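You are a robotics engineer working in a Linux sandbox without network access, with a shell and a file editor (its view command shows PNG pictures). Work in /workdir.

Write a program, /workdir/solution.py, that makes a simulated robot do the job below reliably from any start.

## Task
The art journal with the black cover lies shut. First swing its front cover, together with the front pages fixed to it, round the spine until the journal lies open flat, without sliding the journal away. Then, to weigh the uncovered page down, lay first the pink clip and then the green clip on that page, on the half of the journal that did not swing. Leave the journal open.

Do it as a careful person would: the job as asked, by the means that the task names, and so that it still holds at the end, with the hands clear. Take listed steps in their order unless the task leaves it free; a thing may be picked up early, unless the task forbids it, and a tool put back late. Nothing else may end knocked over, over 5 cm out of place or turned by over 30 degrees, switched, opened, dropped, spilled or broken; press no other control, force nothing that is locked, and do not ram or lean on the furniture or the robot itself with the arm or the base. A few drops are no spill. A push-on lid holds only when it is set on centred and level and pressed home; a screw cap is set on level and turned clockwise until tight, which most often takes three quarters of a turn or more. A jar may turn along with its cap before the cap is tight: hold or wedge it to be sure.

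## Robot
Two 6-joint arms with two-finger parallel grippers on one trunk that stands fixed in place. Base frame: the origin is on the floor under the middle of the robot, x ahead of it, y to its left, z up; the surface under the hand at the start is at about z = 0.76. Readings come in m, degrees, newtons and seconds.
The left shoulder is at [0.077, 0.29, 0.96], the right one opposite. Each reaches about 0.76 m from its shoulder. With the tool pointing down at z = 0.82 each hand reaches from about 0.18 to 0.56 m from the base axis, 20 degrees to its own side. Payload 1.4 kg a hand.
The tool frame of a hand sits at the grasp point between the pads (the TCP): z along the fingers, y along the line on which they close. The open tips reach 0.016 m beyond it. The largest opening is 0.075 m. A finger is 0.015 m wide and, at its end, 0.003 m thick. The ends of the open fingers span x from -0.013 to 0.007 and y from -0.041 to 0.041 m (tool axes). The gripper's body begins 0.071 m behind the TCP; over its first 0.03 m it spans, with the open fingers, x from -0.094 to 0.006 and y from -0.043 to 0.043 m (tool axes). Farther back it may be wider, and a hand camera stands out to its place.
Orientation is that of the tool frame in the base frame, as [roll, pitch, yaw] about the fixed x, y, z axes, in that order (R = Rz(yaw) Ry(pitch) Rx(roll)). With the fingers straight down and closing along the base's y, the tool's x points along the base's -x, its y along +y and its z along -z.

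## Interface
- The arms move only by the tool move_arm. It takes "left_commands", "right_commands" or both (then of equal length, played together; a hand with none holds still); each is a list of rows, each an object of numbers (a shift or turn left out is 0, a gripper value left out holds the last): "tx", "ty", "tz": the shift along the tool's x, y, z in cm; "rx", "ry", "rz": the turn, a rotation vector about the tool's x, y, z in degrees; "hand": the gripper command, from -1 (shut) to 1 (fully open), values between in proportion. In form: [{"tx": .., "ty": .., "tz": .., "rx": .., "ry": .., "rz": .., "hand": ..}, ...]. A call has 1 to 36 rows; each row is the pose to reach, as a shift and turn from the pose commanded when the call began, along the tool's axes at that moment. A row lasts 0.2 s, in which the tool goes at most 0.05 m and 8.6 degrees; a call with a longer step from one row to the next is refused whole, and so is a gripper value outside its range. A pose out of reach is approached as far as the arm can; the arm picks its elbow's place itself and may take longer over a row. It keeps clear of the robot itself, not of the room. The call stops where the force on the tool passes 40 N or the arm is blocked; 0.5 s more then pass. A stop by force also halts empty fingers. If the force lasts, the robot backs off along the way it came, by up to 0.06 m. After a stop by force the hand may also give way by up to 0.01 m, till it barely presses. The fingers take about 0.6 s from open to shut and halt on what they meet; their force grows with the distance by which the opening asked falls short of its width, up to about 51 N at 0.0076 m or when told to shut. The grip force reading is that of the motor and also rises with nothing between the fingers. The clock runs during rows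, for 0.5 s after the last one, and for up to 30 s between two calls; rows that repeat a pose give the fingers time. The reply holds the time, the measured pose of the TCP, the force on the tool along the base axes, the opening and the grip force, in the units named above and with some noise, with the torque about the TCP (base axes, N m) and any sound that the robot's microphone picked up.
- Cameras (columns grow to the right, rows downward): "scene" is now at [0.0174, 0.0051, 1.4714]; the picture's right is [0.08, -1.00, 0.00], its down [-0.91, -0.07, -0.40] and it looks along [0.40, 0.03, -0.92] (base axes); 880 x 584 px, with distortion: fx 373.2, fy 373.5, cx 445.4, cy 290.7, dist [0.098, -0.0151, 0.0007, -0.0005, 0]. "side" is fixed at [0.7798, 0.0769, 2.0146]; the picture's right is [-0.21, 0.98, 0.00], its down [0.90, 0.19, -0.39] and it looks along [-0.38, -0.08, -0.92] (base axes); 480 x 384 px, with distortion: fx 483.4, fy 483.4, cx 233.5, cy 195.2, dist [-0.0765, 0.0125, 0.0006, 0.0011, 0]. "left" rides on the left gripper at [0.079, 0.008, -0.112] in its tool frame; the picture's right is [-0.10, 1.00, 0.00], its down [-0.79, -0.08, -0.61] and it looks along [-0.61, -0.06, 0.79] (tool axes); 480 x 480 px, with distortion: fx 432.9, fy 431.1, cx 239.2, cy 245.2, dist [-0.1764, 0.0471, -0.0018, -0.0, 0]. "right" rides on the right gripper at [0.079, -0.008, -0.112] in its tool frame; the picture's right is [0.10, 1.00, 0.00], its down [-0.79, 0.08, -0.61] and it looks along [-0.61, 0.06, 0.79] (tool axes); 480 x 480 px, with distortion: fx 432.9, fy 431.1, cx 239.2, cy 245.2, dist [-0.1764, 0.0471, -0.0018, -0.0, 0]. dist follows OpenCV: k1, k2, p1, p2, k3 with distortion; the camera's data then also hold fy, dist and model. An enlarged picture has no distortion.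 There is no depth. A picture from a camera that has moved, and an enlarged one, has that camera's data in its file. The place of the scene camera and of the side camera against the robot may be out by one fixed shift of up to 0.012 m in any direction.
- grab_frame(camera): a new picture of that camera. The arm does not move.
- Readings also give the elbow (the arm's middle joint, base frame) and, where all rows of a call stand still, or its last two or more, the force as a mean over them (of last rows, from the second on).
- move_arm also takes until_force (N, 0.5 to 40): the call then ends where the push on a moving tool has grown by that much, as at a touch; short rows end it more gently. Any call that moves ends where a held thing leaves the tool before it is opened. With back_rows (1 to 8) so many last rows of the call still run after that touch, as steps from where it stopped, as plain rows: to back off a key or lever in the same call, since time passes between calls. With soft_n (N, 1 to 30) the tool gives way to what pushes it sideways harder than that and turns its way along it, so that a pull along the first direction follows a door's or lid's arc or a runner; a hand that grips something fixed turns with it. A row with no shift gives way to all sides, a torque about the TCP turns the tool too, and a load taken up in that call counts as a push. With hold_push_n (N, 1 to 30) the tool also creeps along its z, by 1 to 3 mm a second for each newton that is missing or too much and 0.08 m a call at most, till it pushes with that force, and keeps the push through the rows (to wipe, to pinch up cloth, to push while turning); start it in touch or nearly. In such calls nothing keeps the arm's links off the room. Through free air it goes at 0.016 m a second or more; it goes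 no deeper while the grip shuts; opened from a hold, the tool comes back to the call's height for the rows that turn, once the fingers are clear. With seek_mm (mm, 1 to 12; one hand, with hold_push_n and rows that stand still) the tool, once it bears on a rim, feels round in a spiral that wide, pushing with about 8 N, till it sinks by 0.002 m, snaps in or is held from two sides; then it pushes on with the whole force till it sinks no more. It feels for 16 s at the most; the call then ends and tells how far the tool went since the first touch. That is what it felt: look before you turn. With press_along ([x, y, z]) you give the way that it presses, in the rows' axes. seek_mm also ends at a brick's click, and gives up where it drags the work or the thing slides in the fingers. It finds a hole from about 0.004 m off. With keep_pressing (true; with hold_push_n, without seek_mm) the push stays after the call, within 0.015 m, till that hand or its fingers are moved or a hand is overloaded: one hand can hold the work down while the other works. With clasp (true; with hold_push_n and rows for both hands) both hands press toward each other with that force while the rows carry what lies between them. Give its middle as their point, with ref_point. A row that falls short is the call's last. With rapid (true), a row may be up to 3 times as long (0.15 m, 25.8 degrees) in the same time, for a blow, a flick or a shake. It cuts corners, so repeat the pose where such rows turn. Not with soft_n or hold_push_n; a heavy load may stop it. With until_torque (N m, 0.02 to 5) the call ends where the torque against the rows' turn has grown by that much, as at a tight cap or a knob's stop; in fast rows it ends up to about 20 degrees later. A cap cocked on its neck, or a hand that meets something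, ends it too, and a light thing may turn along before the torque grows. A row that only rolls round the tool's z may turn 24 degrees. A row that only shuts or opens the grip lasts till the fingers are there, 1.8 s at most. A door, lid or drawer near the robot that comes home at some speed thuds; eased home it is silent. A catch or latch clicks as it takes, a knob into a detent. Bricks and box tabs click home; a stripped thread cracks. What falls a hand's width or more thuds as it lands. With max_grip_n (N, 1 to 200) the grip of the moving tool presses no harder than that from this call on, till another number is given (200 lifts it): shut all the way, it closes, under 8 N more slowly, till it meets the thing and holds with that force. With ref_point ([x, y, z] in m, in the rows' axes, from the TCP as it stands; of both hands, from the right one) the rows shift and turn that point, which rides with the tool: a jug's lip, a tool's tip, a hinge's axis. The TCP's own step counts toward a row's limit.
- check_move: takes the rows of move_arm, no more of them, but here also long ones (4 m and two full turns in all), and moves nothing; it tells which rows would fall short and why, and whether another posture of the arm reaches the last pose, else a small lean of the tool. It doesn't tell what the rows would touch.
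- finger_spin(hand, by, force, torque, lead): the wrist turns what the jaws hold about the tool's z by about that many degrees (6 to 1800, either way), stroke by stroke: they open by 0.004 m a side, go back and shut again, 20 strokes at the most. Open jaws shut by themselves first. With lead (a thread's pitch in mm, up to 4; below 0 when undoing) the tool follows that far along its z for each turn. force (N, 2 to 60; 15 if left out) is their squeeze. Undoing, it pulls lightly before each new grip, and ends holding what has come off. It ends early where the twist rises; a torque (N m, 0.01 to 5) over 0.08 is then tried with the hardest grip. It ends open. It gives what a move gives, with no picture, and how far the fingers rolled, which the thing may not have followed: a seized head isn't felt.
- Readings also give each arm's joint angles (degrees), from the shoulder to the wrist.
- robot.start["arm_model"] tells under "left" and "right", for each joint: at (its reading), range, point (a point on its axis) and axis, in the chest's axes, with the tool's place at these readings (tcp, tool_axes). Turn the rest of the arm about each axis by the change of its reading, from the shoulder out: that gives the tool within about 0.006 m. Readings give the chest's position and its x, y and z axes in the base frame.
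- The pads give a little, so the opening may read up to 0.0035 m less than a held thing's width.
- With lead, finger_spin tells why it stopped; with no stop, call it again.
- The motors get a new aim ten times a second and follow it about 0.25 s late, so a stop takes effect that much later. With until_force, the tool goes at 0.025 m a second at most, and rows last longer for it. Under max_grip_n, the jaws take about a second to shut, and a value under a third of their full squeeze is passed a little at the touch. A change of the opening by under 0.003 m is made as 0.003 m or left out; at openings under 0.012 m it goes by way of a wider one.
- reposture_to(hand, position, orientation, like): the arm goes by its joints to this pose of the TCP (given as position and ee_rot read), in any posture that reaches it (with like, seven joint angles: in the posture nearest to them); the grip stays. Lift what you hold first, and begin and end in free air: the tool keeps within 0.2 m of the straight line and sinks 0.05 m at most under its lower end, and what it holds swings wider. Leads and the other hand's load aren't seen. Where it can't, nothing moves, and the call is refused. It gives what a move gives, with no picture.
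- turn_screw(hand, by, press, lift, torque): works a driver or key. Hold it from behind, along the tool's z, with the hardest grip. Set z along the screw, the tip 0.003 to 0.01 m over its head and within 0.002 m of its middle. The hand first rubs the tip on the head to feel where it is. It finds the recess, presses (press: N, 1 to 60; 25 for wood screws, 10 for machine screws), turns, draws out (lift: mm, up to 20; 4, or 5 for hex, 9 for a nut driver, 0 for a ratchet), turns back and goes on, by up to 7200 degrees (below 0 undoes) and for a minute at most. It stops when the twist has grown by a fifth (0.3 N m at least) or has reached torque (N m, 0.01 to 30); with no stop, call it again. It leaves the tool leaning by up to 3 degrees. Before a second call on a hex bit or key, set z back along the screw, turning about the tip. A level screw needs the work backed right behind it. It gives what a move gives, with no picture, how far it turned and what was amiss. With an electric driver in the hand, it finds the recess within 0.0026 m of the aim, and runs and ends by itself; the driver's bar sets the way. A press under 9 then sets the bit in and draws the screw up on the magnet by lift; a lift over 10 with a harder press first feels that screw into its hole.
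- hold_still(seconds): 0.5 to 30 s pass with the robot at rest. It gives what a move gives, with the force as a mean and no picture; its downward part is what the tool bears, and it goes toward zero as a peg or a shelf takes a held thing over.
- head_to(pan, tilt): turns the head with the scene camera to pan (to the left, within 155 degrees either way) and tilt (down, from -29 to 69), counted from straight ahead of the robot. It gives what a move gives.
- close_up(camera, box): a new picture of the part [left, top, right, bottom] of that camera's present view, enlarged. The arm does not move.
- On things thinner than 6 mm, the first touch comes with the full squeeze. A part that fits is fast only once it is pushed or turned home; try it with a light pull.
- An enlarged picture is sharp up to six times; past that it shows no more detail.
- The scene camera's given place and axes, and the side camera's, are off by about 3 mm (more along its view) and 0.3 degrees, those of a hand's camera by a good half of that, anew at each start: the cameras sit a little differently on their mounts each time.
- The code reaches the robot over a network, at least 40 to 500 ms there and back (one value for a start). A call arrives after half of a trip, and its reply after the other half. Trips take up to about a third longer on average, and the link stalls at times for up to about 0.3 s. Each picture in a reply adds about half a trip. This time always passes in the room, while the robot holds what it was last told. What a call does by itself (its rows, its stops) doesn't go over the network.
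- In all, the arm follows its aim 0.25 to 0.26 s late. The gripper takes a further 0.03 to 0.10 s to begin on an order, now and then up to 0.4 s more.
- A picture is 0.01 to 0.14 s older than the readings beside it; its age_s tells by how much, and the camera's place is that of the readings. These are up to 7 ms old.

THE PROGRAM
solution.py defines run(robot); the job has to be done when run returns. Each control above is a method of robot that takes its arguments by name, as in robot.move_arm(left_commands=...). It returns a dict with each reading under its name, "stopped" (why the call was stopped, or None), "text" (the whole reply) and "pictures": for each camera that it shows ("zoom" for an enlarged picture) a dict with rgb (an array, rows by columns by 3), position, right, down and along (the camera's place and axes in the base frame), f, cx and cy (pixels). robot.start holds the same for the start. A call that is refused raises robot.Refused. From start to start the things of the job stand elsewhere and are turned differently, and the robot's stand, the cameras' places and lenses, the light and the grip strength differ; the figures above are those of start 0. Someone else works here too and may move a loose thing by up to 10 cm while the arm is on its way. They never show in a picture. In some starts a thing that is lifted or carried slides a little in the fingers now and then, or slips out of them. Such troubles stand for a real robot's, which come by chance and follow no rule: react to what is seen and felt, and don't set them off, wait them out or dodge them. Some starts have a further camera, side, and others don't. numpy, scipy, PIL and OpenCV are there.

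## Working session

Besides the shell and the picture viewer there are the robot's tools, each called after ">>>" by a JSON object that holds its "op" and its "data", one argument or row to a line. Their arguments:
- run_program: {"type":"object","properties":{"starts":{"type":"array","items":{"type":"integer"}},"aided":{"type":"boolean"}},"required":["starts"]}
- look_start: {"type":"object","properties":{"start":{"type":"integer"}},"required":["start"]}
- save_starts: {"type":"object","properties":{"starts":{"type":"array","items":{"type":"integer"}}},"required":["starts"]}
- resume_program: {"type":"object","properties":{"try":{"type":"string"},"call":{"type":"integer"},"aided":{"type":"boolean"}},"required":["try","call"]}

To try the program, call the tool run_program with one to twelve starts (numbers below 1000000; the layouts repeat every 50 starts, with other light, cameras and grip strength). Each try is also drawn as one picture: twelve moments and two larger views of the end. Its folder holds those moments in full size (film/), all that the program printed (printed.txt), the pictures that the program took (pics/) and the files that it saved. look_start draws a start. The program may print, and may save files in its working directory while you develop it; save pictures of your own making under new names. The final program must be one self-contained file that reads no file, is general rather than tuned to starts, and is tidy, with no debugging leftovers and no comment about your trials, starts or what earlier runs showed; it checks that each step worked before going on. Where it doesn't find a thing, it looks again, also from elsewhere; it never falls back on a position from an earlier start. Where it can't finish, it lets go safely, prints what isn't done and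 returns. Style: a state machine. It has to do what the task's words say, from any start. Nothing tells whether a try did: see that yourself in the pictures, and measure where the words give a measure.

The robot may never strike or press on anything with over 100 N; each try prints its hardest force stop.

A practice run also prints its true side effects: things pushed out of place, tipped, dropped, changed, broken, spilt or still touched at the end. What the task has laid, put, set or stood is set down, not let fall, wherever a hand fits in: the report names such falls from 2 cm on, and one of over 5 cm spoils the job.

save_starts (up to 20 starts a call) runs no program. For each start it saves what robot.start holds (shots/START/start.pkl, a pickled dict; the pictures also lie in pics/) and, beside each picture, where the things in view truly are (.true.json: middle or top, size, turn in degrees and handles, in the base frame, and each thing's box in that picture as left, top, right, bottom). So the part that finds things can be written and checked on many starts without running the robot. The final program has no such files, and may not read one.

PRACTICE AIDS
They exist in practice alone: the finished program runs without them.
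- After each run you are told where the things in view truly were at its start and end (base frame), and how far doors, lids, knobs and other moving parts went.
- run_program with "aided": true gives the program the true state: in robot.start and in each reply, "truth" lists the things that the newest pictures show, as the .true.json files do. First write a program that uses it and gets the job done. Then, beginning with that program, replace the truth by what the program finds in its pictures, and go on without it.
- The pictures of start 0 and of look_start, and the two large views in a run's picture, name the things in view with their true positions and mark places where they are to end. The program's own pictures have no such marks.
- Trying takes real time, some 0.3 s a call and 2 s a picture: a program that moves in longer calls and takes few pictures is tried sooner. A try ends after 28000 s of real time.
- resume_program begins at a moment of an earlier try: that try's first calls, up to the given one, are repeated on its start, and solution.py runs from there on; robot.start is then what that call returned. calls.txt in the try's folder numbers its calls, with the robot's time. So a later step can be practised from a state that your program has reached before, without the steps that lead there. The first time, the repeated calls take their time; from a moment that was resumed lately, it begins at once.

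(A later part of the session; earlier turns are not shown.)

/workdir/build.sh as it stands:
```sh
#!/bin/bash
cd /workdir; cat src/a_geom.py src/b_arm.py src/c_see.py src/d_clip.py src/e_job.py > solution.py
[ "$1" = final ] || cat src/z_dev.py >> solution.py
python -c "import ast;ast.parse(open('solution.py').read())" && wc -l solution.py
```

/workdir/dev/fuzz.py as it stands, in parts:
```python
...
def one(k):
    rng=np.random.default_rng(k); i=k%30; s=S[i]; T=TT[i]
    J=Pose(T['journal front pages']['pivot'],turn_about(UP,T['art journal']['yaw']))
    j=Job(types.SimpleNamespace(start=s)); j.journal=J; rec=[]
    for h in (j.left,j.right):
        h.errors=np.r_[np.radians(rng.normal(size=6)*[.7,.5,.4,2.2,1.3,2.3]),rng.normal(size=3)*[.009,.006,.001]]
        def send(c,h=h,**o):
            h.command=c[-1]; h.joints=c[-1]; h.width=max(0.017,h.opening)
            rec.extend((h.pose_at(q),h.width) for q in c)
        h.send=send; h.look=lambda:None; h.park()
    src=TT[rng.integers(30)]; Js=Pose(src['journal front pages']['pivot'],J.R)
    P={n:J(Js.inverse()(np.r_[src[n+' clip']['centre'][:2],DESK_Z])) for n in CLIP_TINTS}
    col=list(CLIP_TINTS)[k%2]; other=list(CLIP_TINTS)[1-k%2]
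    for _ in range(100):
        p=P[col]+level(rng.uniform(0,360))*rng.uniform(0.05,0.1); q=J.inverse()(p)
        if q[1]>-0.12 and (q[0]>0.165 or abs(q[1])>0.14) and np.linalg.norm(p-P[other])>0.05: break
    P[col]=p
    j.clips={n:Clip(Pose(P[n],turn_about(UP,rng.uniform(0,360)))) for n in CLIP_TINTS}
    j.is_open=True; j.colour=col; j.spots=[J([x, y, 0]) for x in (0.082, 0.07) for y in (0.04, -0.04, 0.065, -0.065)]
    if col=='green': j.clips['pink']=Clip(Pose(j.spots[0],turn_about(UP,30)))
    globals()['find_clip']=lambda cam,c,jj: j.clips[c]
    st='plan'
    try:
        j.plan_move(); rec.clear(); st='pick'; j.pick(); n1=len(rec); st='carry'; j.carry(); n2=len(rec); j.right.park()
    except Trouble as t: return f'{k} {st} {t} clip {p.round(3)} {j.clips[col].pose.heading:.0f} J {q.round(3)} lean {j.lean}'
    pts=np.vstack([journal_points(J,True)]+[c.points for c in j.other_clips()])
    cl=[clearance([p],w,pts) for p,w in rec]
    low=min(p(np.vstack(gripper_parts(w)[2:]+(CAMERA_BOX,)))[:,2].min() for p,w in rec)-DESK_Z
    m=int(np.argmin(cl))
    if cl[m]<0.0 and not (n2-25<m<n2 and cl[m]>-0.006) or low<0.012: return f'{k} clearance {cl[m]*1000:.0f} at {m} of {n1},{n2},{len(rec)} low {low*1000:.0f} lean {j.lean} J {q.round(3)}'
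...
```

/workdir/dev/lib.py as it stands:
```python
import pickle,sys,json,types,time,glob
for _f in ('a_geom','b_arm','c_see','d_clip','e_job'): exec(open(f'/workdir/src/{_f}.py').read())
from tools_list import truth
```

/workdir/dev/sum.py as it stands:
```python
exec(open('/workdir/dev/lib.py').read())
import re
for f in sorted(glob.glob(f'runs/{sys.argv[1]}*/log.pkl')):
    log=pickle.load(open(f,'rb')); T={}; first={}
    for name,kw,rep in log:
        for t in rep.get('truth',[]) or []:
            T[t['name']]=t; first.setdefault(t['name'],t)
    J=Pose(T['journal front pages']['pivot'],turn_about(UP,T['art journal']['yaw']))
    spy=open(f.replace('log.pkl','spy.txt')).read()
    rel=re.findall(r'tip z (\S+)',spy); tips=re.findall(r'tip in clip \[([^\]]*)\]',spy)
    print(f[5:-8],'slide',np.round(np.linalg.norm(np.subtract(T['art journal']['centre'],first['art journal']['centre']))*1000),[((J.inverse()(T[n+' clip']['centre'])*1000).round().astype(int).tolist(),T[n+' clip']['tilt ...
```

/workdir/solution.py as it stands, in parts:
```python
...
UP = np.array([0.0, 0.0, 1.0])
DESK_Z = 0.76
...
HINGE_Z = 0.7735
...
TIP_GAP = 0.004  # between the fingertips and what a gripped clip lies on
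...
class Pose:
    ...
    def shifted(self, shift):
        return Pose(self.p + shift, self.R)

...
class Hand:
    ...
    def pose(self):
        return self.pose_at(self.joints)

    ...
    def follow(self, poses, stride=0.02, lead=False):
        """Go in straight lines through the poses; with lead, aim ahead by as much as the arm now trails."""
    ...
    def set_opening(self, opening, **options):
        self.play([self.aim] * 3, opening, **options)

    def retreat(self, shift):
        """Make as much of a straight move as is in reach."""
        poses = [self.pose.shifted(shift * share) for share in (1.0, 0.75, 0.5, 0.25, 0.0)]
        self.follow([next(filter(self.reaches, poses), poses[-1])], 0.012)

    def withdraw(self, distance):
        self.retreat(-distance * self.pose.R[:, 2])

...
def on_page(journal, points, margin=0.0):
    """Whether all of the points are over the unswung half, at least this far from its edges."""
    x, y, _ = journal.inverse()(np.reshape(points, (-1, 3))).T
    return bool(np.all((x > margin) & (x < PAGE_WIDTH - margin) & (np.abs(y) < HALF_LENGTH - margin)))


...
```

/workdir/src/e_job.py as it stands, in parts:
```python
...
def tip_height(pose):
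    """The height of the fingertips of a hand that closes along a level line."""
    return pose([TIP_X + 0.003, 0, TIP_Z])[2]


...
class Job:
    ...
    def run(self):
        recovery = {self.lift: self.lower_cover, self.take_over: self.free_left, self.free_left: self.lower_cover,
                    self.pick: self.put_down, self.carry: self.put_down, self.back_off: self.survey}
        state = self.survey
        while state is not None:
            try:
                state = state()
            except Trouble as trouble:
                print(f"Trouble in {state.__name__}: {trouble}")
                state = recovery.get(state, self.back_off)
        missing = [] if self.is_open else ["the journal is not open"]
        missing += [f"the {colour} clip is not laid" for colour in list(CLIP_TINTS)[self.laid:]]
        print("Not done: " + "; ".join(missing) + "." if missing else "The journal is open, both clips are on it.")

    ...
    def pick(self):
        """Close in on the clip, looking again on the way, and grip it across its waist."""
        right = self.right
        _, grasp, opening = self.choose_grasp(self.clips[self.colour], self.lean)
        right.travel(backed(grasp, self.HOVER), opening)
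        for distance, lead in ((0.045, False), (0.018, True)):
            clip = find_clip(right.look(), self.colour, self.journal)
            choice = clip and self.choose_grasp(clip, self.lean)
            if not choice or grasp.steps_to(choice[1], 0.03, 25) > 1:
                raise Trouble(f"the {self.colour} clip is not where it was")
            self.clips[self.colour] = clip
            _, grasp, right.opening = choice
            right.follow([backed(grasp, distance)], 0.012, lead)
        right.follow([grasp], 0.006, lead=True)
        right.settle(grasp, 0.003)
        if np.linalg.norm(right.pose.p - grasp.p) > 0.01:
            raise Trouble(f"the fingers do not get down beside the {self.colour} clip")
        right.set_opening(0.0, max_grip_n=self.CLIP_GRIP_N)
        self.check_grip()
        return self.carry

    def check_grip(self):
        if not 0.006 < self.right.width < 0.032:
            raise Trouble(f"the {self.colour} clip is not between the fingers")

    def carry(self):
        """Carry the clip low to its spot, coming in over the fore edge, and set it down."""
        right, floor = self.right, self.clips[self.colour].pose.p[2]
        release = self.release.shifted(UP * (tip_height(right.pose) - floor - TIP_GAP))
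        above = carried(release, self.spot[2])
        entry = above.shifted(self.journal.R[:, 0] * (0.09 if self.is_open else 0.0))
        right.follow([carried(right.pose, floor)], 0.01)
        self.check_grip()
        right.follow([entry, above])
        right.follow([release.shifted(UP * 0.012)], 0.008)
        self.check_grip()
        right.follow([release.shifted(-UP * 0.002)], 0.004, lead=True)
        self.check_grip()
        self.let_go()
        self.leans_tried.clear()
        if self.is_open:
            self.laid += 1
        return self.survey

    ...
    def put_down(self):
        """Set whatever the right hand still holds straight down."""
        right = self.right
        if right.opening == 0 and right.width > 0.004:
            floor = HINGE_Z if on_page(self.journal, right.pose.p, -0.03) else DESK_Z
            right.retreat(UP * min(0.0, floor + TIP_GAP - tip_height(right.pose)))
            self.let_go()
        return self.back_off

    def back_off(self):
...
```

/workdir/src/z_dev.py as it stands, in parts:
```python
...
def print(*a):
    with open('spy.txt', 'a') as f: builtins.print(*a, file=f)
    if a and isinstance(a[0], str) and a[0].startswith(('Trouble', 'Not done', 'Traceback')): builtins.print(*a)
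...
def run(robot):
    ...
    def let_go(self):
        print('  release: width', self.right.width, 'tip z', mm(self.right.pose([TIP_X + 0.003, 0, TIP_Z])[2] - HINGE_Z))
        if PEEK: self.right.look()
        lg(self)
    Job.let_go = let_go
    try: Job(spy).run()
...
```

```bash
cd /workdir; python - <<'E'
p='src/e_job.py'; s=open(p).read()
s=s.replace('''        self.check_grip()
        self.let_go()
        self.leans_tried.clear()
        if self.is_open:
            self.laid += 1
        return self.survey

    def let_go(self):
        self.right.set_opening(self.right.width + 0.026)
        self.right.withdraw(0.08)
''','''        self.check_grip()
        self.leans_tried.clear()
        if self.is_open:
            self.laid += 1
        return self.let_go

    def let_go(self):
        """Open the fingers a little and draw them back."""
        self.right.set_opening(self.right.width + 0.026)
        self.right.withdraw(0.08)
        return self.survey
''')
s=s.replace('''        """Set whatever the right hand still holds straight down."""
        right = self.right
        if right.opening == 0 and right.width > 0.004:
            floor = HINGE_Z if on_page(self.journal, right.pose.p, -0.03) else DESK_Z
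            right.retreat(UP * min(0.0, floor + TIP_GAP - tip_height(right.pose)))
            self.let_go()
        return self.back_off
''','''        """Lower whatever the right hand still holds straight down."""
        right = self.right
        if right.opening > 0 or right.width < 0.004:
            return self.back_off
        floor = HINGE_Z if on_page(self.journal, right.pose.p, -0.03) else DESK_Z
        right.retreat(UP * min(0.0, floor + TIP_GAP - tip_height(right.pose)))
        return self.let_go
''')
s=s.replace('''                    self.pick: self.put_down, self.carry: self.put_down, self.back_off: self.survey}
''','''                    self.pick: self.put_down, self.carry: self.put_down, self.put_down: self.let_go,
                    self.back_off: self.survey}
''')
s=s.replace("right.follow([release.shifted(-UP * 0.002)], 0.004, lead=True)","right.follow([release.shifted(-UP * 0.001)], 0.004, lead=True)")
open(p,'w').write(s)
p='src/z_dev.py'; s=open(p).read()
s=s.replace("        lg(self)\n","        return lg(self)\n")
open(p,'w').write(s)
p='dev/fuzz.py'; s=open(p).read()
s=s.replace("j.carry(); n2","j.carry(); j.let_go(); n2")
open(p,'w').write(s)
E
./build.sh final; awk 'length>120{print FILENAME": "FNR": "length}' solution.py; python -m pyflakes solution.py 2>&1 | head; python - <<'E'
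import ast,re,collections
src=open('/workdir/solution.py').read(); t=ast.parse(src)
names=[n.name for n in ast.walk(t) if isinstance(n,(ast.FunctionDef,ast.ClassDef))]+re.findall(r'^\s*([A-Z_]{3,})\b.*=',src,re.M)+re.findall(r'self\.(\w+)',src)
for n in set(names):
    if len(re.findall(r'\b'+n+r'\b',src))<2: print('unused',n)
E
./build.sh
```

```text
1156 solution.py
python3.13: No module named pyflakes
unused __call__
unused __matmul__
1219 solution.py
```

>>> {"op": "run_program", "data": {
  "starts": [119,123,124,125,126,128,151,152,155,156],
  "aided": true
}}

```text
start 119: the program ran to its end; ended at 132 s after 81 calls; force stops 0; side effects: none; picture: runs/018_start119/film.png
truly, at the start (base frame, m): journal front pages middle [0.536, -0.041, 0.775], turned to -0.0 degrees (shut 0.0, open 183.0); pink clip middle [0.436, -0.167, 0.768], turned 180.0 degrees; art journal middle [0.538, -0.043, 0.765], turned -132.0 degrees; green clip middle [0.348, -0.112, 0.768], turned -8.0 degrees; green clip jaw middle [0.351, -0.112, 0.778], turned to -0.0 degrees (shut 0.0, open 34.0); pink clip jaw middle [0.433, -0.167, 0.778], turned to -0.0 degrees (shut 0.0, open 34.0); pen cap middle [0.436, -0.386, 0.769], turned -175.0 degrees; written journal page middle [0.537, -0.04, 0.772], turned to -0.0 degrees (shut 0.0, open 181.0); blank journal page middle [0.537, -0.04, 0.771], turned to -0.0 degrees (shut 0.0, open 181.0); ballpoint pen middle [0.504, -0.378, 0.768], turned -175.0 degrees
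truly, at the end (base frame, m): journal front pages middle [0.635, 0.066, 0.766], turned to 182.1 degrees (shut 0.0, open 183.0); pink clip middle [0.56, -0.073, 0.78], turned -155.0 degrees; art journal middle [0.545, -0.036, 0.765], turned -132.0 degrees; green clip middle [0.505, -0.018, 0.78], turned 32.0 degrees; pen cap middle [0.436, -0.386, 0.769], turned -175.0 degrees; kraft art board middle [0.267, -0.556, 0.761], turned -42.0 degrees; paint towel middle [0.474, -0.516, 0.774], its own corners [[0.505, -0.407, 0.766], [0.495, -0.41, 0.772], [0.484, -0.402, 0.776], [0.509, -0.413, 0.783]], 27% lying open; ballpoint pen middle [0.504, -0.378, 0.768], turned -175.0 degrees; heat tool switch middle [0.432, -0.768, 0.812], slid to 0.0 (shut 0.0, open 0.012); heat tool middle [0.406, -0.76, 0.784], turned 163.0 degrees; cling stamp middle [0.66, -0.524, 0.769], turned -135.0 degrees
truly, parts that move: journal front pages turns from 0 (shut) to 183 (open) degrees: -0 at the start, -0 to 182.1 on the way, 182.1 at the end; green clip jaw turns from 0 (shut) to 34 (open) degrees: -0 at the start, -0 to -0 on the way, -0 at the end; pink clip jaw turns from 0 (shut) to 34 (open) degrees: -0 at the start, -0 to -0 on the way, -0 at the end; written journal page turns from 0 (shut) to 181 (open) degrees: -0 at the start, -0 to -0 on the way, -0 at the end; blank journal page turns from 0 (shut) to 181 (open) degrees: -0 at the start, -0 to -0 on the way, -0 at the end; heat tool switch slides from 0 (shut) to 12 (open) mm: 0 at the start, 0 to 0 on the way, 0 at the end

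start 123: the program ran to its end; ended at 140 s after 82 calls; force stops 0; side effects: none; picture: runs/018_start123/film.png
truly, at the start (base frame, m): journal front pages middle [0.567, 0.044, 0.777], turned to -0.0 degrees (shut 0.0, open 183.0); pink clip middle [0.339, -0.093, 0.768], turned 121.0 degrees; art journal middle [0.568, 0.042, 0.767], turned -135.0 degrees; green clip middle [0.532, -0.076, 0.768], turned -92.0 degrees; pink clip jaw middle [0.338, -0.091, 0.778], turned to -0.0 degrees (shut 0.0, open 34.0); green clip jaw middle [0.532, -0.079, 0.778], turned to -0.0 degrees (shut 0.0, open 34.0); pen cap middle [0.471, -0.28, 0.769], turned -175.0 degrees; written journal page middle [0.568, 0.045, 0.773], turned to -0.0 degrees (shut 0.0, open 181.0); blank journal page middle [0.568, 0.045, 0.773], turned to -0.0 degrees (shut 0.0, open 181.0); ballpoint pen middle [0.539, -0.272, 0.768], turned -175.0 degrees
truly, at the end (base frame, m): journal front pages middle [0.667, 0.145, 0.767], turned to 182.1 degrees (shut 0.0, open 183.0); pink clip middle [0.592, 0.007, 0.782], turned 30.0 degrees; art journal middle [0.573, 0.046, 0.767], turned -134.0 degrees; green clip middle [0.536, 0.065, 0.781], turned -142.0 degrees; kraft art board middle [0.302, -0.45, 0.761], turned -42.0 degrees; wooden stamp middle [0.202, -0.583, 0.773], turned -138.0 degrees; paint towel middle [0.51, -0.409, 0.774], its own corners [[0.541, -0.301, 0.766], [0.53, -0.304, 0.772], [0.519, -0.296, 0.776], [0.544, -0.306, 0.783]], 27% lying open; pen cap middle [0.471, -0.28, 0.769], turned -175.0 degrees; wooden stamp middle [0.255, -0.636, 0.773], turned -131.0 degrees; wooden stamp middle [0.188, -0.668, 0.773], turned -129.0 degrees; heat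 tool middle [0.442, -0.654, 0.784], turned 163.0 degrees; ballpoint pen middle [0.539, -0.272, 0.768], turned -175.0 degrees; blue clip jaw middle [0.349, -0.766, 0.778], turned to -0.0 degrees (shut 0.0, open 34.0); blue clip middle [0.347, -0.764, 0.768], turned -51.0 degrees
truly, parts that move: journal front pages turns from 0 (shut) to 183 (open) degrees: -0 at the start, -0 to 182.1 on the way, 182.1 at the end; pink clip jaw turns from 0 (shut) to 34 (open) degrees: -0 at the start, -0 to -0 on the way, -0 at the end; green clip jaw turns from 0 (shut) to 34 (open) degrees: -0 at the start, -0 to -0 on the way, -0 at the end; written journal page turns from 0 (shut) to 181 (open) degrees: -0 at the start, -0 to -0 on the way, -0 at the end; blank journal page turns from 0 (shut) to 181 (open) degrees: -0 at the start, -0 to -0 on the way, -0 at the end; blue clip jaw turns from 0 (shut) to 34 (open) degrees: -0 at the start, -0 to -0 on the way, -0 at the end; stamp case lid turns from 0 (shut) to 175 (open) degrees: -0 at the start, -0 to -0 on the way, -0 at the end

start 124: the program ran to its end; ended at 191 s after 99 calls; force stops 0; side effects: none; picture: runs/018_start124/film.png
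truly, at the start (base frame, m): journal front pages middle [0.496, -0.027, 0.777], turned to -0.0 degrees (shut 0.0, open 183.0); pink clip middle [0.316, -0.226, 0.768], turned -151.0 degrees; art journal middle [0.498, -0.029, 0.767], turned -135.0 degrees; green clip middle [0.368, -0.088, 0.768], turned -92.0 degrees; pink clip jaw middle [0.313, -0.227, 0.778], turned to -0.0 degrees (shut 0.0, open 34.0); green clip jaw middle [0.368, -0.091, 0.778], turned to -0.0 degrees (shut 0.0, open 34.0); pen cap middle [0.401, -0.35, 0.769], turned -175.0 degrees; written journal page middle [0.497, -0.026, 0.773], turned to -0.0 degrees (shut 0.0, open 181.0); ballpoint pen middle [0.469, -0.343, 0.768], turned -175.0 degrees; paint towel middle [0.439, -0.48, 0.774], its own corners [[0.47, -0.372, 0.766], [0.459, -0.375, 0.772], [0.449, -0.367, 0.776], [0.474, -0.377, 0.783]], 27% lying open; kraft art board middle [0.231, -0.521, 0.761], turned -42.0 degrees
truly, at the end (base frame, m): journal front pages middle [0.599, 0.07, 0.768], turned to 182.1 degrees (shut 0.0, open 183.0); pink clip middle [0.523, -0.063, 0.782], turned -153.0 degrees; art journal middle [0.505, -0.029, 0.767], turned -135.0 degrees; green clip middle [0.467, -0.01, 0.781], turned -146.0 degrees; pen cap middle [0.401, -0.35, 0.769], turned -175.0 degrees; paint towel middle [0.439, -0.48, 0.774], its own corners [[0.47, -0.372, 0.766], [0.459, -0.375, 0.772], [0.449, -0.367, 0.776], [0.474, -0.377, 0.783]], 27% lying open; kraft art board middle [0.231, -0.521, 0.761], turned -42.0 degrees; ballpoint pen middle [0.469, -0.343, 0.768], turned -175.0 degrees; wooden stamp middle [0.131, -0.654, 0.773], turned -138.0 degrees; heat tool switch middle [0.396, -0.732, 0.812], slid to 0.0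 (shut 0.0, open 0.012); heat tool middle [0.371, -0.725, 0.784], turned 163.0 degrees; wooden stamp middle [0.184, -0.707, 0.773], turned -131.0 degrees; cling stamp middle [0.624, -0.489, 0.769], turned -135.0 degrees; stamp case lid middle [0.643, -0.573, 0.784], turned to -0.0 degrees (shut 0.0, open 175.0); heart stamp set middle [0.664, -0.543, 0.789], turned -133.0 degrees; wooden stamp middle [0.117, -0.739, 0.773], turned -129.0 degrees
truly, parts that move: journal front pages turns from 0 (shut) to 183 (open) degrees: -0 at the start, -0 to 182.1 on the way, 182.1 at the end; pink clip jaw turns from 0 (shut) to 34 (open) degrees: -0 at the start, -0 to 34 on the way, -0 at the end; green clip jaw turns from 0 (shut) to 34 (open) degrees: -0 at the start, -0 to 0.1 on the way, -0 at the end; written journal page turns from 0 (shut) to 181 (open) degrees: -0 at the start, -0 to -0 on the way, -0 at the end; stamp case lid turns from 0 (shut) to 175 (open) degrees: -0 at the start, -0 to -0 on the way, -0 at the end; heat tool switch slides from 0 (shut) to 12 (open) mm: 0 at the start, 0 to 0 on the way, 0 at the end; blank journal page turns from 0 (shut) to 181 (open) degrees: -0 at the start, -0 to -0 on the way, -0 at the end
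Trouble in let_go: the right arm stopped: it fell short
Trouble in back_off: the right arm stopped: it fell short

start 125: the program ran to its end; ended at 160 s after 94 calls; force stops 0; side effects: none; picture: runs/018_start125/film.png
truly, at the start (base frame, m): journal front pages middle [0.532, 0.009, 0.777], turned to -0.0 degrees (shut 0.0, open 183.0); pink clip middle [0.4, -0.101, 0.768], turned 41.0 degrees; art journal middle [0.533, 0.007, 0.767], turned -135.0 degrees; green clip middle [0.487, -0.158, 0.768], turned 26.0 degrees; pink clip jaw middle [0.402, -0.099, 0.778], turned to -0.0 degrees (shut 0.0, open 34.0); green clip jaw middle [0.49, -0.156, 0.778], turned to -0.0 degrees (shut 0.0, open 34.0); pen cap middle [0.436, -0.315, 0.769], turned -175.0 degrees; written journal page middle [0.533, 0.01, 0.773], turned to -0.0 degrees (shut 0.0, open 181.0); ballpoint pen middle [0.504, -0.308, 0.768], turned -175.0 degrees; paint towel middle [0.474, -0.445, 0.774], its own corners [[0.505, -0.337, 0.766], [0.495, -0.339, 0.772], [0.484, -0.331, 0.776], [0.509, -0.342, 0.783]], 27% lying open; kraft art board middle [0.267, -0.486, 0.761], turned -42.0 degrees
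truly, at the end (base frame, m): journal front pages middle [0.628, 0.105, 0.767], turned to 182.1 degrees (shut 0.0, open 183.0); pink clip middle [0.551, -0.031, 0.784], turned 38.0 degrees; art journal middle [0.533, 0.007, 0.767], turned -135.0 degrees; green clip middle [0.492, 0.025, 0.781], turned 39.0 degrees; kraft art board middle [0.267, -0.486, 0.761], turned -42.0 degrees; pen cap middle [0.436, -0.315, 0.769], turned -175.0 degrees; paint towel middle [0.474, -0.445, 0.774], its own corners [[0.505, -0.337, 0.766], [0.495, -0.339, 0.772], [0.484, -0.331, 0.776], [0.509, -0.342, 0.783]], 27% lying open; ballpoint pen middle [0.504, -0.308, 0.768], turned -175.0 degrees; wooden stamp middle [0.166, -0.619, 0.773], turned -138.0 degrees; wooden stamp middle [0.219, -0.672, 0.773], turned -131.0 degrees; heat tool switch middle [0.432, -0.697, 0.812], slid to 0.0 (shut 0.0, open 0.012); heat tool middle [0.406, -0.689, 0.784], turned 163.0 degrees; cling stamp middle [0.66, -0.454, 0.769], turned -135.0 degrees; stamp case lid middle [0.678, -0.538, 0.784], turned to -0.0 degrees (shut 0.0, open 175.0)
truly, parts that move: journal front pages turns from 0 (shut) to 183 (open) degrees: -0 at the start, -0 to 182.1 on the way, 182.1 at the end; pink clip jaw turns from 0 (shut) to 34 (open) degrees: -0 at the start, -0 to -0 on the way, -0 at the end; green clip jaw turns from 0 (shut) to 34 (open) degrees: -0 at the start, -0 to -0 on the way, -0 at the end; written journal page turns from 0 (shut) to 181 (open) degrees: -0 at the start, -0 to -0 on the way, -0 at the end; blank journal page turns from 0 (shut) to 181 (open) degrees: -0 at the start, -0 to -0 on the way, -0 at the end; stamp case lid turns from 0 (shut) to 175 (open) degrees: -0 at the start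, -0 to -0 on the way, -0 at the end; heat tool switch slides from 0 (shut) to 12 (open) mm: 0 at the start, 0 to 0 on the way, 0 at the end
Trouble in carry: the right arm stopped: stopped in row 5 (right hand): the held thing left the tool; the commanded pose is now the measured one

start 126: the program ran to its end; ended at 155 s after 96 calls; force stops 0; side effects: none; picture: runs/018_start126/film.png
truly, at the start (base frame, m): journal front pages middle [0.567, 0.044, 0.777], turned to -0.0 degrees (shut 0.0, open 183.0); pink clip middle [0.313, -0.127, 0.768], turned 138.0 degrees; art journal middle [0.568, 0.042, 0.767], turned -135.0 degrees; green clip middle [0.413, -0.172, 0.768], turned 94.0 degrees; pink clip jaw middle [0.311, -0.124, 0.778], turned to -0.0 degrees (shut 0.0, open 34.0); green clip jaw middle [0.413, -0.169, 0.778], turned to -0.0 degrees (shut 0.0, open 34.0); written journal page middle [0.568, 0.045, 0.773], turned to -0.0 degrees (shut 0.0, open 181.0); blank journal page middle [0.568, 0.045, 0.773], turned to -0.0 degrees (shut 0.0, open 181.0); pen cap middle [0.471, -0.28, 0.769], turned -175.0 degrees; ballpoint pen middle [0.539, -0.272, 0.768], turned -175.0 degrees
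truly, at the end (base frame, m): journal front pages middle [0.663, 0.141, 0.767], turned to 182.1 degrees (shut 0.0, open 183.0); pink clip middle [0.591, 0.004, 0.782], turned -151.0 degrees; art journal middle [0.569, 0.042, 0.767], turned -135.0 degrees; green clip middle [0.538, 0.062, 0.781], turned 37.0 degrees; kraft art board middle [0.302, -0.45, 0.761], turned -42.0 degrees; wooden stamp middle [0.202, -0.583, 0.773], turned -138.0 degrees; paint towel middle [0.51, -0.409, 0.774], its own corners [[0.541, -0.301, 0.766], [0.53, -0.304, 0.772], [0.519, -0.296, 0.776], [0.544, -0.306, 0.783]], 27% lying open; pen cap middle [0.471, -0.28, 0.769], turned -175.0 degrees; wooden stamp middle [0.255, -0.636, 0.773], turned -131.0 degrees; ballpoint pen middle [0.539, -0.272, 0.768], turned -175.0 degrees; heat tool middle [0.442, -0.654, 0.784], turned 163.0 degrees; wooden stamp middle [0.241, -0.721, 0.773], turned -143.0 degrees; blue clip jaw middle [0.349, -0.766, 0.778], turned to -0.0 degrees (shut 0.0, open 34.0); blue clip middle [0.347, -0.764, 0.768], turned -51.0 degrees
truly, parts that move: journal front pages turns from 0 (shut) to 183 (open) degrees: -0 at the start, -0 to 182.1 on the way, 182.1 at the end; pink clip jaw turns from 0 (shut) to 34 (open) degrees: -0 at the start, -0 to -0 on the way, -0 at the end; green clip jaw turns from 0 (shut) to 34 (open) degrees: -0 at the start, -0 to 0.3 on the way, -0 at the end; written journal page turns from 0 (shut) to 181 (open) degrees: -0 at the start, -0 to -0 on the way, -0 at the end; blank journal page turns from 0 (shut) to 181 (open) degrees: -0 at the start, -0 to -0 on the way, -0 at the end; blue clip jaw turns from 0 (shut) to 34 (open) degrees: -0 at the start, -0 to -0 on the way, -0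 at the end; heat tool switch slides from 0 (shut) to 12 (open) mm: 0 at the start, 0 to 0 on the way, 0 at the end; stamp case lid turns from 0 (shut) to 175 (open) degrees: -0 at the start, -0 to -0 on the way, -0 at the end
Trouble in pick: the pink clip is not where it was
Trouble in pick: the pink clip is not where it was

start 128: the program ran to its end; ended at 150 s after 82 calls; force stops 0; side effects: none; picture: runs/018_start128/film.png
truly, at the start (base frame, m): journal front pages middle [0.532, -0.062, 0.777], turned to -0.0 degrees (shut 0.0, open 183.0); pink clip middle [0.337, -0.201, 0.768], turned 28.0 degrees; art journal middle [0.533, -0.064, 0.767], turned -135.0 degrees; green clip middle [0.458, -0.191, 0.768], turned -86.0 degrees; pink clip jaw middle [0.339, -0.199, 0.778], turned to -0.0 degrees (shut 0.0, open 34.0); green clip jaw middle [0.458, -0.194, 0.778], turned to -0.0 degrees (shut 0.0, open 34.0); pen cap middle [0.436, -0.386, 0.769], turned -175.0 degrees; ballpoint pen middle [0.504, -0.378, 0.768], turned -175.0 degrees; written journal page middle [0.533, -0.061, 0.773], turned to -0.0 degrees (shut 0.0, open 181.0); blank journal page middle [0.533, -0.061, 0.773], turned to -0.0 degrees (shut 0.0, open 181.0); paint towel middle [0.474, -0.516, 0.774], its own corners [[0.505, -0.408, 0.766], [0.495, -0.41, 0.772], [0.484, -0.402, 0.776], [0.509, -0.413, 0.783]], 27% lying open; kraft art board middle [0.267, -0.556, 0.761], turned -42.0 degrees
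truly, at the end (base frame, m): journal front pages middle [0.627, 0.035, 0.767], turned to 182.1 degrees (shut 0.0, open 183.0); pink clip middle [0.553, -0.099, 0.782], turned 22.0 degrees; art journal middle [0.533, -0.064, 0.767], turned -135.0 degrees; green clip middle [0.498, -0.043, 0.781], turned -150.0 degrees; pen cap middle [0.436, -0.386, 0.769], turned -175.0 degrees; kraft art board middle [0.267, -0.556, 0.761], turned -42.0 degrees; paint towel middle [0.474, -0.516, 0.774], its own corners [[0.505, -0.408, 0.766], [0.495, -0.41, 0.772], [0.484, -0.402, 0.776], [0.509, -0.413, 0.783]], 27% lying open; ballpoint pen middle [0.504, -0.378, 0.768], turned -175.0 degrees; wooden stamp middle [0.166, -0.689, 0.773], turned -138.0 degrees; wooden stamp middle [0.219, -0.742, 0.773], turned -131.0 degrees; heat tool switch middle [0.431, -0.768, 0.812], slid to 0.0 (shut 0.0, open 0.012); heat tool middle [0.406, -0.76, 0.784], turned 163.0 degrees
truly, parts that move: journal front pages turns from 0 (shut) to 183 (open) degrees: -0 at the start, -0 to 182.1 on the way, 182.1 at the end; pink clip jaw turns from 0 (shut) to 34 (open) degrees: -0 at the start, -0 to 0.5 on the way, -0 at the end; green clip jaw turns from 0 (shut) to 34 (open) degrees: -0 at the start, -0 to -0 on the way, -0 at the end; written journal page turns from 0 (shut) to 181 (open) degrees: -0 at the start, -0 to -0 on the way, -0 at the end; blank journal page turns from 0 (shut) to 181 (open) degrees: -0 at the start, -0 to -0 on the way, -0 at the end; heat tool switch slides from 0 (shut) to 12 (open) mm: 0 at the start, 0 to 0 on the way, 0 at the end

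start 151: the program ran to its end; ended at 131 s after 81 calls; force stops 0; side effects: none; picture: runs/018_start151/film.png
truly, at the start (base frame, m): journal front pages middle [0.602, 0.009, 0.777], turned to -0.0 degrees (shut 0.0, open 183.0); pink clip middle [0.532, -0.152, 0.768], turned -160.0 degrees; art journal middle [0.604, 0.007, 0.767], turned -135.0 degrees; green clip middle [0.438, -0.199, 0.768], turned -26.0 degrees; green clip jaw middle [0.441, -0.201, 0.778], turned to -0.0 degrees (shut 0.0, open 34.0); pink clip jaw middle [0.53, -0.153, 0.778], turned to -0.0 degrees (shut 0.0, open 34.0); pen cap middle [0.507, -0.315, 0.769], turned -175.0 degrees; ballpoint pen middle [0.575, -0.307, 0.768], turned -175.0 degrees; written journal page middle [0.603, 0.01, 0.773], turned to -0.0 degrees (shut 0.0, open 181.0); blank journal page middle [0.603, 0.01, 0.773], turned to -0.0 degrees (shut 0.0, open 181.0); kraft art board middle [0.337, -0.486, 0.761], turned -42.0 degrees
truly, at the end (base frame, m): journal front pages middle [0.698, 0.105, 0.767], turned to 182.1 degrees (shut 0.0, open 183.0); pink clip middle [0.62, -0.032, 0.782], turned -155.0 degrees; art journal middle [0.604, 0.007, 0.767], turned -135.0 degrees; green clip middle [0.571, 0.025, 0.781], turned 33.0 degrees; kraft art board middle [0.337, -0.486, 0.761], turned -42.0 degrees; wooden stamp middle [0.237, -0.619, 0.773], turned -138.0 degrees; pen cap middle [0.507, -0.315, 0.769], turned -175.0 degrees; paint towel middle [0.545, -0.445, 0.774], its own corners [[0.576, -0.337, 0.766], [0.566, -0.339, 0.772], [0.555, -0.331, 0.776], [0.58, -0.342, 0.783]], 27% lying open; wooden stamp middle [0.29, -0.672, 0.773], turned -131.0 degrees; ballpoint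 pen middle [0.575, -0.307, 0.768], turned -175.0 degrees; heat tool middle [0.477, -0.689, 0.784], turned 163.0 degrees
truly, parts that move: journal front pages turns from 0 (shut) to 183 (open) degrees: -0 at the start, -0 to 182.1 on the way, 182.1 at the end; green clip jaw turns from 0 (shut) to 34 (open) degrees: -0 at the start, -0 to -0 on the way, -0 at the end; pink clip jaw turns from 0 (shut) to 34 (open) degrees: -0 at the start, -0 to -0 on the way, -0 at the end; written journal page turns from 0 (shut) to 181 (open) degrees: -0 at the start, -0 to -0 on the way, -0 at the end; blank journal page turns from 0 (shut) to 181 (open) degrees: -0 at the start, -0 to -0 on the way, -0 at the end; stamp case lid turns from 0 (shut) to 175 (open) degrees: -0 at the start, -0 to -0 on the way, -0 at the end

start 152: the program ran to its end; ended at 181 s after 100 calls; force stops 0; side effects: none; picture: runs/018_start152/film.png
truly, at the start (base frame, m): journal front pages middle [0.567, -0.027, 0.777], turned to -0.0 degrees (shut 0.0, open 183.0); pink clip middle [0.438, -0.225, 0.768], turned -52.0 degrees; art journal middle [0.568, -0.029, 0.767], turned -135.0 degrees; green clip middle [0.46, -0.098, 0.768], turned -93.0 degrees; green clip jaw middle [0.46, -0.101, 0.778], turned to -0.0 degrees (shut 0.0, open 34.0); pink clip jaw middle [0.44, -0.227, 0.778], turned to -0.0 degrees (shut 0.0, open 34.0); written journal page middle [0.568, -0.026, 0.773], turned to -0.0 degrees (shut 0.0, open 181.0); blank journal page middle [0.568, -0.026, 0.773], turned to -0.0 degrees (shut 0.0, open 181.0); pen cap middle [0.471, -0.35, 0.769], turned -175.0 degrees; ballpoint pen middle [0.539, -0.343, 0.768], turned -175.0 degrees
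truly, at the end (base frame, m): journal front pages middle [0.663, 0.07, 0.767], turned to 182.1 degrees (shut 0.0, open 183.0); pink clip middle [0.591, -0.063, 0.782], turned 24.0 degrees; art journal middle [0.569, -0.028, 0.767], turned -135.0 degrees; green clip middle [0.534, -0.011, 0.781], turned -149.0 degrees; kraft art board middle [0.302, -0.521, 0.761], turned -42.0 degrees; pen cap middle [0.471, -0.35, 0.769], turned -175.0 degrees; paint towel middle [0.51, -0.48, 0.774], its own corners [[0.541, -0.372, 0.766], [0.53, -0.375, 0.772], [0.519, -0.367, 0.776], [0.544, -0.377, 0.783]], 27% lying open; ballpoint pen middle [0.539, -0.343, 0.768], turned -175.0 degrees; wooden stamp middle [0.202, -0.654, 0.773], turned -138.0 degrees; wooden stamp middle [0.255, -0.707, 0.773], turned -131.0 degrees; heat tool middle [0.442, -0.725, 0.784], turned 163.0 degrees
truly, parts that move: journal front pages turns from 0 (shut) to 183 (open) degrees: -0 at the start, -0 to 182.1 on the way, 182.1 at the end; green clip jaw turns from 0 (shut) to 34 (open) degrees: -0 at the start, -0 to -0 on the way, -0 at the end; pink clip jaw turns from 0 (shut) to 34 (open) degrees: -0 at the start, -0 to -0 on the way, -0 at the end; written journal page turns from 0 (shut) to 181 (open) degrees: -0 at the start, -0 to -0 on the way, -0 at the end; blank journal page turns from 0 (shut) to 181 (open) degrees: -0 at the start, -0 to -0 on the way, -0 at the end; stamp case lid turns from 0 (shut) to 175 (open) degrees: -0 at the start, -0 to -0 on the way, -0 at the end

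start 155: the program ran to its end; ended at 141 s after 81 calls; force stops 0; side effects: none; picture: runs/018_start155/film.png
truly, at the start (base frame, m): journal front pages middle [0.496, 0.044, 0.777], turned to -0.0 degrees (shut 0.0, open 183.0); pink clip middle [0.407, -0.148, 0.768], turned 144.0 degrees; art journal middle [0.498, 0.042, 0.767], turned -135.0 degrees; green clip middle [0.351, -0.151, 0.768], turned -42.0 degrees; green clip jaw middle [0.353, -0.153, 0.778], turned to -0.0 degrees (shut 0.0, open 34.0); pink clip jaw middle [0.404, -0.146, 0.778], turned to -0.0 degrees (shut 0.0, open 34.0); pen cap middle [0.4, -0.28, 0.769], turned -175.0 degrees; ballpoint pen middle [0.469, -0.272, 0.768], turned -175.0 degrees; written journal page middle [0.497, 0.045, 0.773], turned to -0.0 degrees (shut 0.0, open 181.0); blank journal page middle [0.497, 0.045, 0.773], turned to -0.0 degrees (shut 0.0, open 181.0); kraft art board middle [0.231, -0.45, 0.761], turned -42.0 degrees; paint towel middle [0.439, -0.41, 0.774], its own corners [[0.47, -0.301, 0.766], [0.459, -0.304, 0.772], [0.449, -0.296, 0.776], [0.474, -0.307, 0.783]], 27% lying open
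truly, at the end (base frame, m): journal front pages middle [0.593, 0.14, 0.767], turned to 182.1 degrees (shut 0.0, open 183.0); pink clip middle [0.517, 0.006, 0.782], turned -147.0 degrees; art journal middle [0.499, 0.042, 0.767], turned -135.0 degrees; green clip middle [0.46, 0.062, 0.781], turned 41.0 degrees; kraft art board middle [0.231, -0.45, 0.761], turned -42.0 degrees; paint towel middle [0.439, -0.41, 0.774], its own corners [[0.47, -0.301, 0.766], [0.459, -0.304, 0.772], [0.449, -0.296, 0.776], [0.474, -0.307, 0.783]], 27% lying open; pen cap middle [0.4, -0.28, 0.769], turned -175.0 degrees; ballpoint pen middle [0.469, -0.272, 0.768], turned -175.0 degrees; heat tool switch middle [0.396, -0.662, 0.812], slid to 0.0 (shut 0.0, open 0.012); heat tool middle [0.371, -0.654, 0.784], turned 163.0 degrees; cling stamp middle [0.624, -0.418, 0.769], turned -135.0 degrees; stamp case lid middle [0.643, -0.502, 0.784], turned to -0.0 degrees (shut 0.0, open 175.0); stamp case middle [0.644, -0.502, 0.773], turned -136.0 degrees; heart stamp set middle [0.664, -0.473, 0.789], turned -134.0 degrees; green clip jaw middle [0.462, 0.064, 0.791], turned to -0.0 degrees (shut 0.0, open 34.0); rose stamp set middle [0.676, -0.468, 0.787], turned -137.0 degrees
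truly, parts that move: journal front pages turns from 0 (shut) to 183 (open) degrees: -0 at the start, -0 to 182.1 on the way, 182.1 at the end; green clip jaw turns from 0 (shut) to 34 (open) degrees: -0 at the start, -0 to 0.1 on the way, -0 at the end; pink clip jaw turns from 0 (shut) to 34 (open) degrees: -0 at the start, -0 to -0 on the way, -0 at the end; written journal page turns from 0 (shut) to 181 (open) degrees: -0 at the start, -0 to -0 on the way, -0 at the end; blank journal page turns from 0 (shut) to 181 (open) degrees: -0 at the start, -0 to -0 on the way, -0 at the end; stamp case lid turns from 0 (shut) to 175 (open) degrees: -0 at the start, -0 to -0 on the way, -0 at the end; heat tool switch slides from 0 (shut) to 12 (open) mm: 0 at the start, 0 to 0 on the way, 0 at the end

start 156: the program ran to its end; ended at 144 s after 81 calls; force stops 0; side effects: none; picture: runs/018_start156/film.png
truly, at the start (base frame, m): journal front pages middle [0.602, 0.009, 0.777], turned to -0.0 degrees (shut 0.0, open 183.0); pink clip middle [0.371, -0.222, 0.768], turned -134.0 degrees; art journal middle [0.604, 0.006, 0.767], turned -135.0 degrees; green clip middle [0.411, -0.086, 0.768], turned 15.0 degrees; green clip jaw middle [0.414, -0.085, 0.778], turned to -0.0 degrees (shut 0.0, open 34.0); pink clip jaw middle [0.368, -0.224, 0.778], turned to -0.0 degrees (shut 0.0, open 34.0); written journal page middle [0.603, 0.01, 0.773], turned to -0.0 degrees (shut 0.0, open 181.0); blank journal page middle [0.603, 0.01, 0.773], turned to -0.0 degrees (shut 0.0, open 181.0); pen cap middle [0.507, -0.315, 0.769], turned -175.0 degrees; ballpoint pen middle [0.575, -0.308, 0.768], turned -175.0 degrees
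truly, at the end (base frame, m): journal front pages middle [0.698, 0.105, 0.767], turned to 182.1 degrees (shut 0.0, open 183.0); pink clip middle [0.623, -0.027, 0.782], turned -155.0 degrees; art journal middle [0.604, 0.007, 0.767], turned -135.0 degrees; green clip middle [0.567, 0.03, 0.781], turned 32.0 degrees; kraft art board middle [0.337, -0.486, 0.761], turned -42.0 degrees; wooden stamp middle [0.237, -0.619, 0.773], turned -138.0 degrees; pen cap middle [0.507, -0.315, 0.769], turned -175.0 degrees; paint towel middle [0.545, -0.445, 0.774], its own corners [[0.576, -0.337, 0.766], [0.565, -0.339, 0.772], [0.555, -0.332, 0.776], [0.58, -0.342, 0.783]], 27% lying open; wooden stamp middle [0.29, -0.672, 0.773], turned -131.0 degrees; ballpoint pen middle [0.575, -0.308, 0.768], turned -175.0 degrees; wooden stamp middle [0.223, -0.704, 0.773], turned -129.0 degrees; heat tool middle [0.477, -0.689, 0.784], turned 163.0 degrees; wooden stamp middle [0.276, -0.757, 0.773], turned -143.0 degrees
truly, parts that move: journal front pages turns from 0 (shut) to 183 (open) degrees: -0 at the start, -0 to 182.1 on the way, 182.1 at the end; green clip jaw turns from 0 (shut) to 34 (open) degrees: -0 at the start, -0 to -0 on the way, -0 at the end; pink clip jaw turns from 0 (shut) to 34 (open) degrees: -0 at the start, -0 to -0 on the way, -0 at the end; written journal page turns from 0 (shut) to 181 (open) degrees: -0 at the start, -0 to -0 on the way, -0 at the end; blank journal page turns from 0 (shut) to 181 (open) degrees: -0 at the start, -0 to -0 on the way, -0 at the end
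```

```bash
cd /workdir; python dev/sum.py 018; for s in 124 125 126; do echo == $s; grep -v "journal (" runs/018_start$s/spy.txt | cut -c1-220; done
```

```text
018_start119 slide 10.0 [([86, 38, 8], 0), ([81, -40, 8], 0)] rel ['6.3', '6.6'] tips ['-1.1 -1.2 4.2', '-3. 0. 4.1'] hook ['145.2 -12.8  -6.3'] Trouble 0
018_start123 slide 6.0 [([83, 42, 8], 1), ([80, -38, 7], 1)] rel ['7.2', '4.2'] tips ['2.8 0.7 3.2', '0.7 -0.9 1.4'] hook ['145.7 -13.2  -6.1'] Trouble 0
018_start124 slide 7.0 [([81, 40, 8], 1), ([83, -37, 7], 1)] rel ['-2.2', '3.8', '6.8'] tips ['3.8 0.5 4.3', '2.4 -2.9 2.5', '0.7 -2.6 6.3'] hook ['147.6 -11.7  -6.6'] Trouble 2
018_start125 slide 0.0 [([83, 42, 10], 91), ([85, -40, 7], 1)] rel ['9.5', '6.1'] tips ['1.5 -3.3 6.3', '2.2 -1.9 5.4', '1.1 1.5 4.2'] hook ['145.9 -10.8  -7.4'] Trouble 1
018_start126 slide 1.0 [([80, 46, 8], 1), ([76, -33, 7], 1)] rel ['7.5', '5.4'] tips ['-0.5 0.9 3.3', '-0. 1.7 1.2'] hook ['146.4 -12.5  -6.8'] Trouble 2
018_start128 slide 0.0 [([80, 42, 8], 1), ([79, -37, 7], 1)] rel ['3.3', '3.3'] tips ['-2.4 -0.2 3.6', '3.9 0.3 2.8'] hook ['146.3 -12.3  -8.3'] Trouble 0
018_start151 slide 0.0 [([84, 42, 8], 1), ([78, -33, 7], 1)] rel ['9.8', '6.3'] tips ['-4.7 0.6 5.2', '0.1 0.6 3.4'] hook ['145.8 -11.2  -6.7'] Trouble 0
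018_start152 slide 1.0 [([77, 43, 8], 1), ([81, -34, 7], 1)] rel ['-9.9', '6.6', '5.6'] tips ['1.1 4. 4.6', '0.1 1.7 4.6', '-0.5 -1.9 4.4'] hook ['145.3 -11.6  -7.2'] Trouble 0
018_start155 slide 1.0 [([81, 41, 8], 1), ([81, -39, 7], 1)] rel ['6.4', '5.9'] tips ['2.7 -0.3 4.7', '-3.7 -2.3 4.2'] hook ['145.7  -9.8  -7.1'] Trouble 0
018_start156 slide 1.0 [([78, 40, 8], 1), ([78, -40, 7], 1)] rel ['9.0', '5.6'] tips ['-3.1 1.4 5.', '2.7 -0.9 3.5'] hook ['145.3 -12.6  -7.7'] Trouble 0
== 124
[0 t0] survey
  # 4 pink ([0.316, -0.226, 0.768], -151.0, 0)
  # 4 green ([0.368, -0.088, 0.768], -92.0, 0)
[6 t7] calibrate
  cal [-0.6  0.1  0.2 -0.2  0.1  1.4] [-4.9 -9.5 -0.1]
  cal [-0.8 -0.   0.1  3.2  0.2 -1.2] [ 6.3 -2.4  1. ]
[18 t31] plan_opening
  skew None None
[18 t31] plan_move
  move green 15 [300.1  19.9 -12.4]
[18 t31] pick
  width 0.017 tip in clip [3.8 0.5 4.3] side False err [-6.   0.3]
[26 t47] carry
  # 30 TEXT heard: thud
  release: width 0.0173 tip z -2.2
  # 31 pink ([0.32, -0.225, 0.774], -150.0, 13)
  # 31 green ([0.36, -0.198, 0.781], -162.0, 22)
Trouble in let_go: the right arm stopped: it fell short
[32 t60] back_off
Trouble in back_off: the right arm stopped: it fell short
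[33 t61] survey
  # 35 pink ([0.32, -0.229, 0.768], -153.0, 0)
  # 35 green ([0.372, -0.194, 0.768], -178.0, 0)
[36 t64] plan_opening
  skew 0 25
[36 t64] hook
  tip [147.6 -11.7  -6.6] tabshift [-3.7 -2.9  4.4] None
[44 t84] lift
  tip [ 89.1 -15.7 105.7] tabshift [-3.7 -2.9  4.4] 50
[53 t95] take_over
[58 t104] lay_open
[63 t124] survey
[65 t128] plan_move
  move pink 15 [82. 40.  0.]
[65 t128] pick
  width 0.017 tip in clip [ 2.4 -2.9  2.5] side False err [-2.1 -6.3]
[73 t141] carry
  release: width 0.017 tip z 3.8
  # 78 pink ([0.52, -0.059, 0.782], -153.0, 1)
[80 t155] survey
  # 82 pink ([0.523, -0.063, 0.782], -153.0, 1)
[82 t159] plan_move
  move green 15 [ 82. -40.   0.]
[82 t159] pick
  width 0.017 tip in clip [ 0.7 -2.6  6.3] side False err [-3.7 -9.8]
[90 t172] carry
  release: width 0.017 tip z 6.8
  # 95 green ([0.467, -0.01, 0.781], -146.0, 1)
[97 t186] survey
The journal is open, both clips are on it.
== 125
[0 t0] survey
  # 4 pink ([0.4, -0.101, 0.768], 41.0, 0)
  # 4 green ([0.487, -0.158, 0.768], 26.0, 0)
[6 t6] calibrate
  cal [-0.3 -0.1  0.1 -1.   0.7  0.7] [-10.6  -6.3  -0.2]
  cal [-0.9 -0.1  0.2  2.2 -1.3  0.9] [-0.4 -7.   0.4]
[18 t27] plan_opening
  skew 0 25
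[18 t27] hook
  tip [145.9 -10.8  -7.4] tabshift [ 1.2 -5.6  3.5] None
[25 t43] lift
  tip [ 87.2 -14.6 109.9] tabshift [ 1.2 -5.6  3.5] 51
[34 t53] take_over
[39 t61] lay_open
[44 t80] survey
[46 t83] plan_move
  move pink 21 [82. 40.  0.]
[46 t83] pick
  width 0.0199 tip in clip [ 1.5 -3.3  6.3] side False err [-3.3  0.6]
[55 t95] carry
  # 56 STOP stopped in row 5 (right hand): the held thing left the tool; the commanded pose is now the measured one
  # 56 TEXT stopped in row 5 (right hand): the held thing left the tool; the commanded pose is now the measured one
  # 56 pink ([0.405, -0.086, 0.77], 32.0, 91)
Trouble in carry: the right arm stopped: stopped in row 5 (right hand): the held thing left the tool; the commanded pose is now the measured one
[56 t98] put_down
[56 t98] back_off
[58 t101] survey
[60 t104] plan_move
  move pink 21 [82. 40.  0.]
[60 t104] pick
  width 0.0193 tip in clip [ 2.2 -1.9  5.4] side True err [-3.7 -0.3]
[68 t117] carry
  release: width 0.0193 tip z 9.5
  # 73 pink ([0.551, -0.031, 0.786], 38.0, 90)
[75 t128] survey
[77 t132] plan_move
  move green 18 [ 82. -40.   0.]
[77 t132] pick
  width 0.0196 tip in clip [1.1 1.5 4.2] side False err [-3.1 -5.2]
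[85 t144] carry
  release: width 0.0193 tip z 6.1
  # 90 green ([0.492, 0.025, 0.781], 39.0, 1)
[92 t156] survey
The journal is open, both clips are on it.
== 126
[0 t0] survey
  # 4 pink ([0.313, -0.127, 0.768], 138.0, 0)
  # 4 green ([0.413, -0.172, 0.768], 94.0, 0)
[6 t6] calibrate
  cal [-0.6  0.1 -0.4  1.6  0.3  0.9] [  6.  -12.3   1.7]
  cal [-0.6 -0.3 -0.1 -0.7 -0.9 -0.5] [-3.  -6.5 -0.6]
[18 t26] plan_opening
  skew 0 25
[18 t26] hook
  tip [146.4 -12.5  -6.8] tabshift [-5.2 -6.5  2.1] None
[27 t42] lift
  tip [ 87.1 -16.1 112. ] tabshift [-5.2 -6.5  2.1] 52
[36 t51] take_over
[41 t57] lay_open
[46 t75] survey
[48 t78] plan_move
  move pink 33 [82. 40.  0.]
[48 t78] pick
Trouble in pick: the pink clip is not where it was
[50 t82] put_down
[50 t82] back_off
[52 t85] survey
[54 t88] plan_move
  move pink 25 [82. 40.  0.]
[54 t88] pick
  # 58 pink ([0.309, -0.188, 0.768], 125.0, 0)
Trouble in pick: the pink clip is not where it was
[58 t93] put_down
[58 t93] back_off
[60 t96] survey
  # 62 pink ([0.308, -0.204, 0.768], 123.0, 0)
[62 t99] plan_move
  move pink 33 [82. 40.  0.]
[62 t99] pick
  width 0.0168 tip in clip [-0.5  0.9  3.3] side False err [  4.2 -10. ]
  # 70 pink ([0.303, -0.206, 0.768], 125.0, 0)
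[70 t110] carry
  release: width 0.0168 tip z 7.5
  # 75 pink ([0.591, 0.005, 0.782], -151.0, 1)
[77 t122] survey
[79 t127] plan_move
  move green 30 [ 82. -40.   0.]
[79 t127] pick
  width 0.0174 tip in clip [-0.   1.7  1.2] side False err [ 3.2 -3.3]
[87 t139] carry
  release: width 0.0171 tip z 5.4
  # 92 green ([0.537, 0.062, 0.782], 37.0, 1)
[94 t150] survey
The journal is open, both clips are on it.
```

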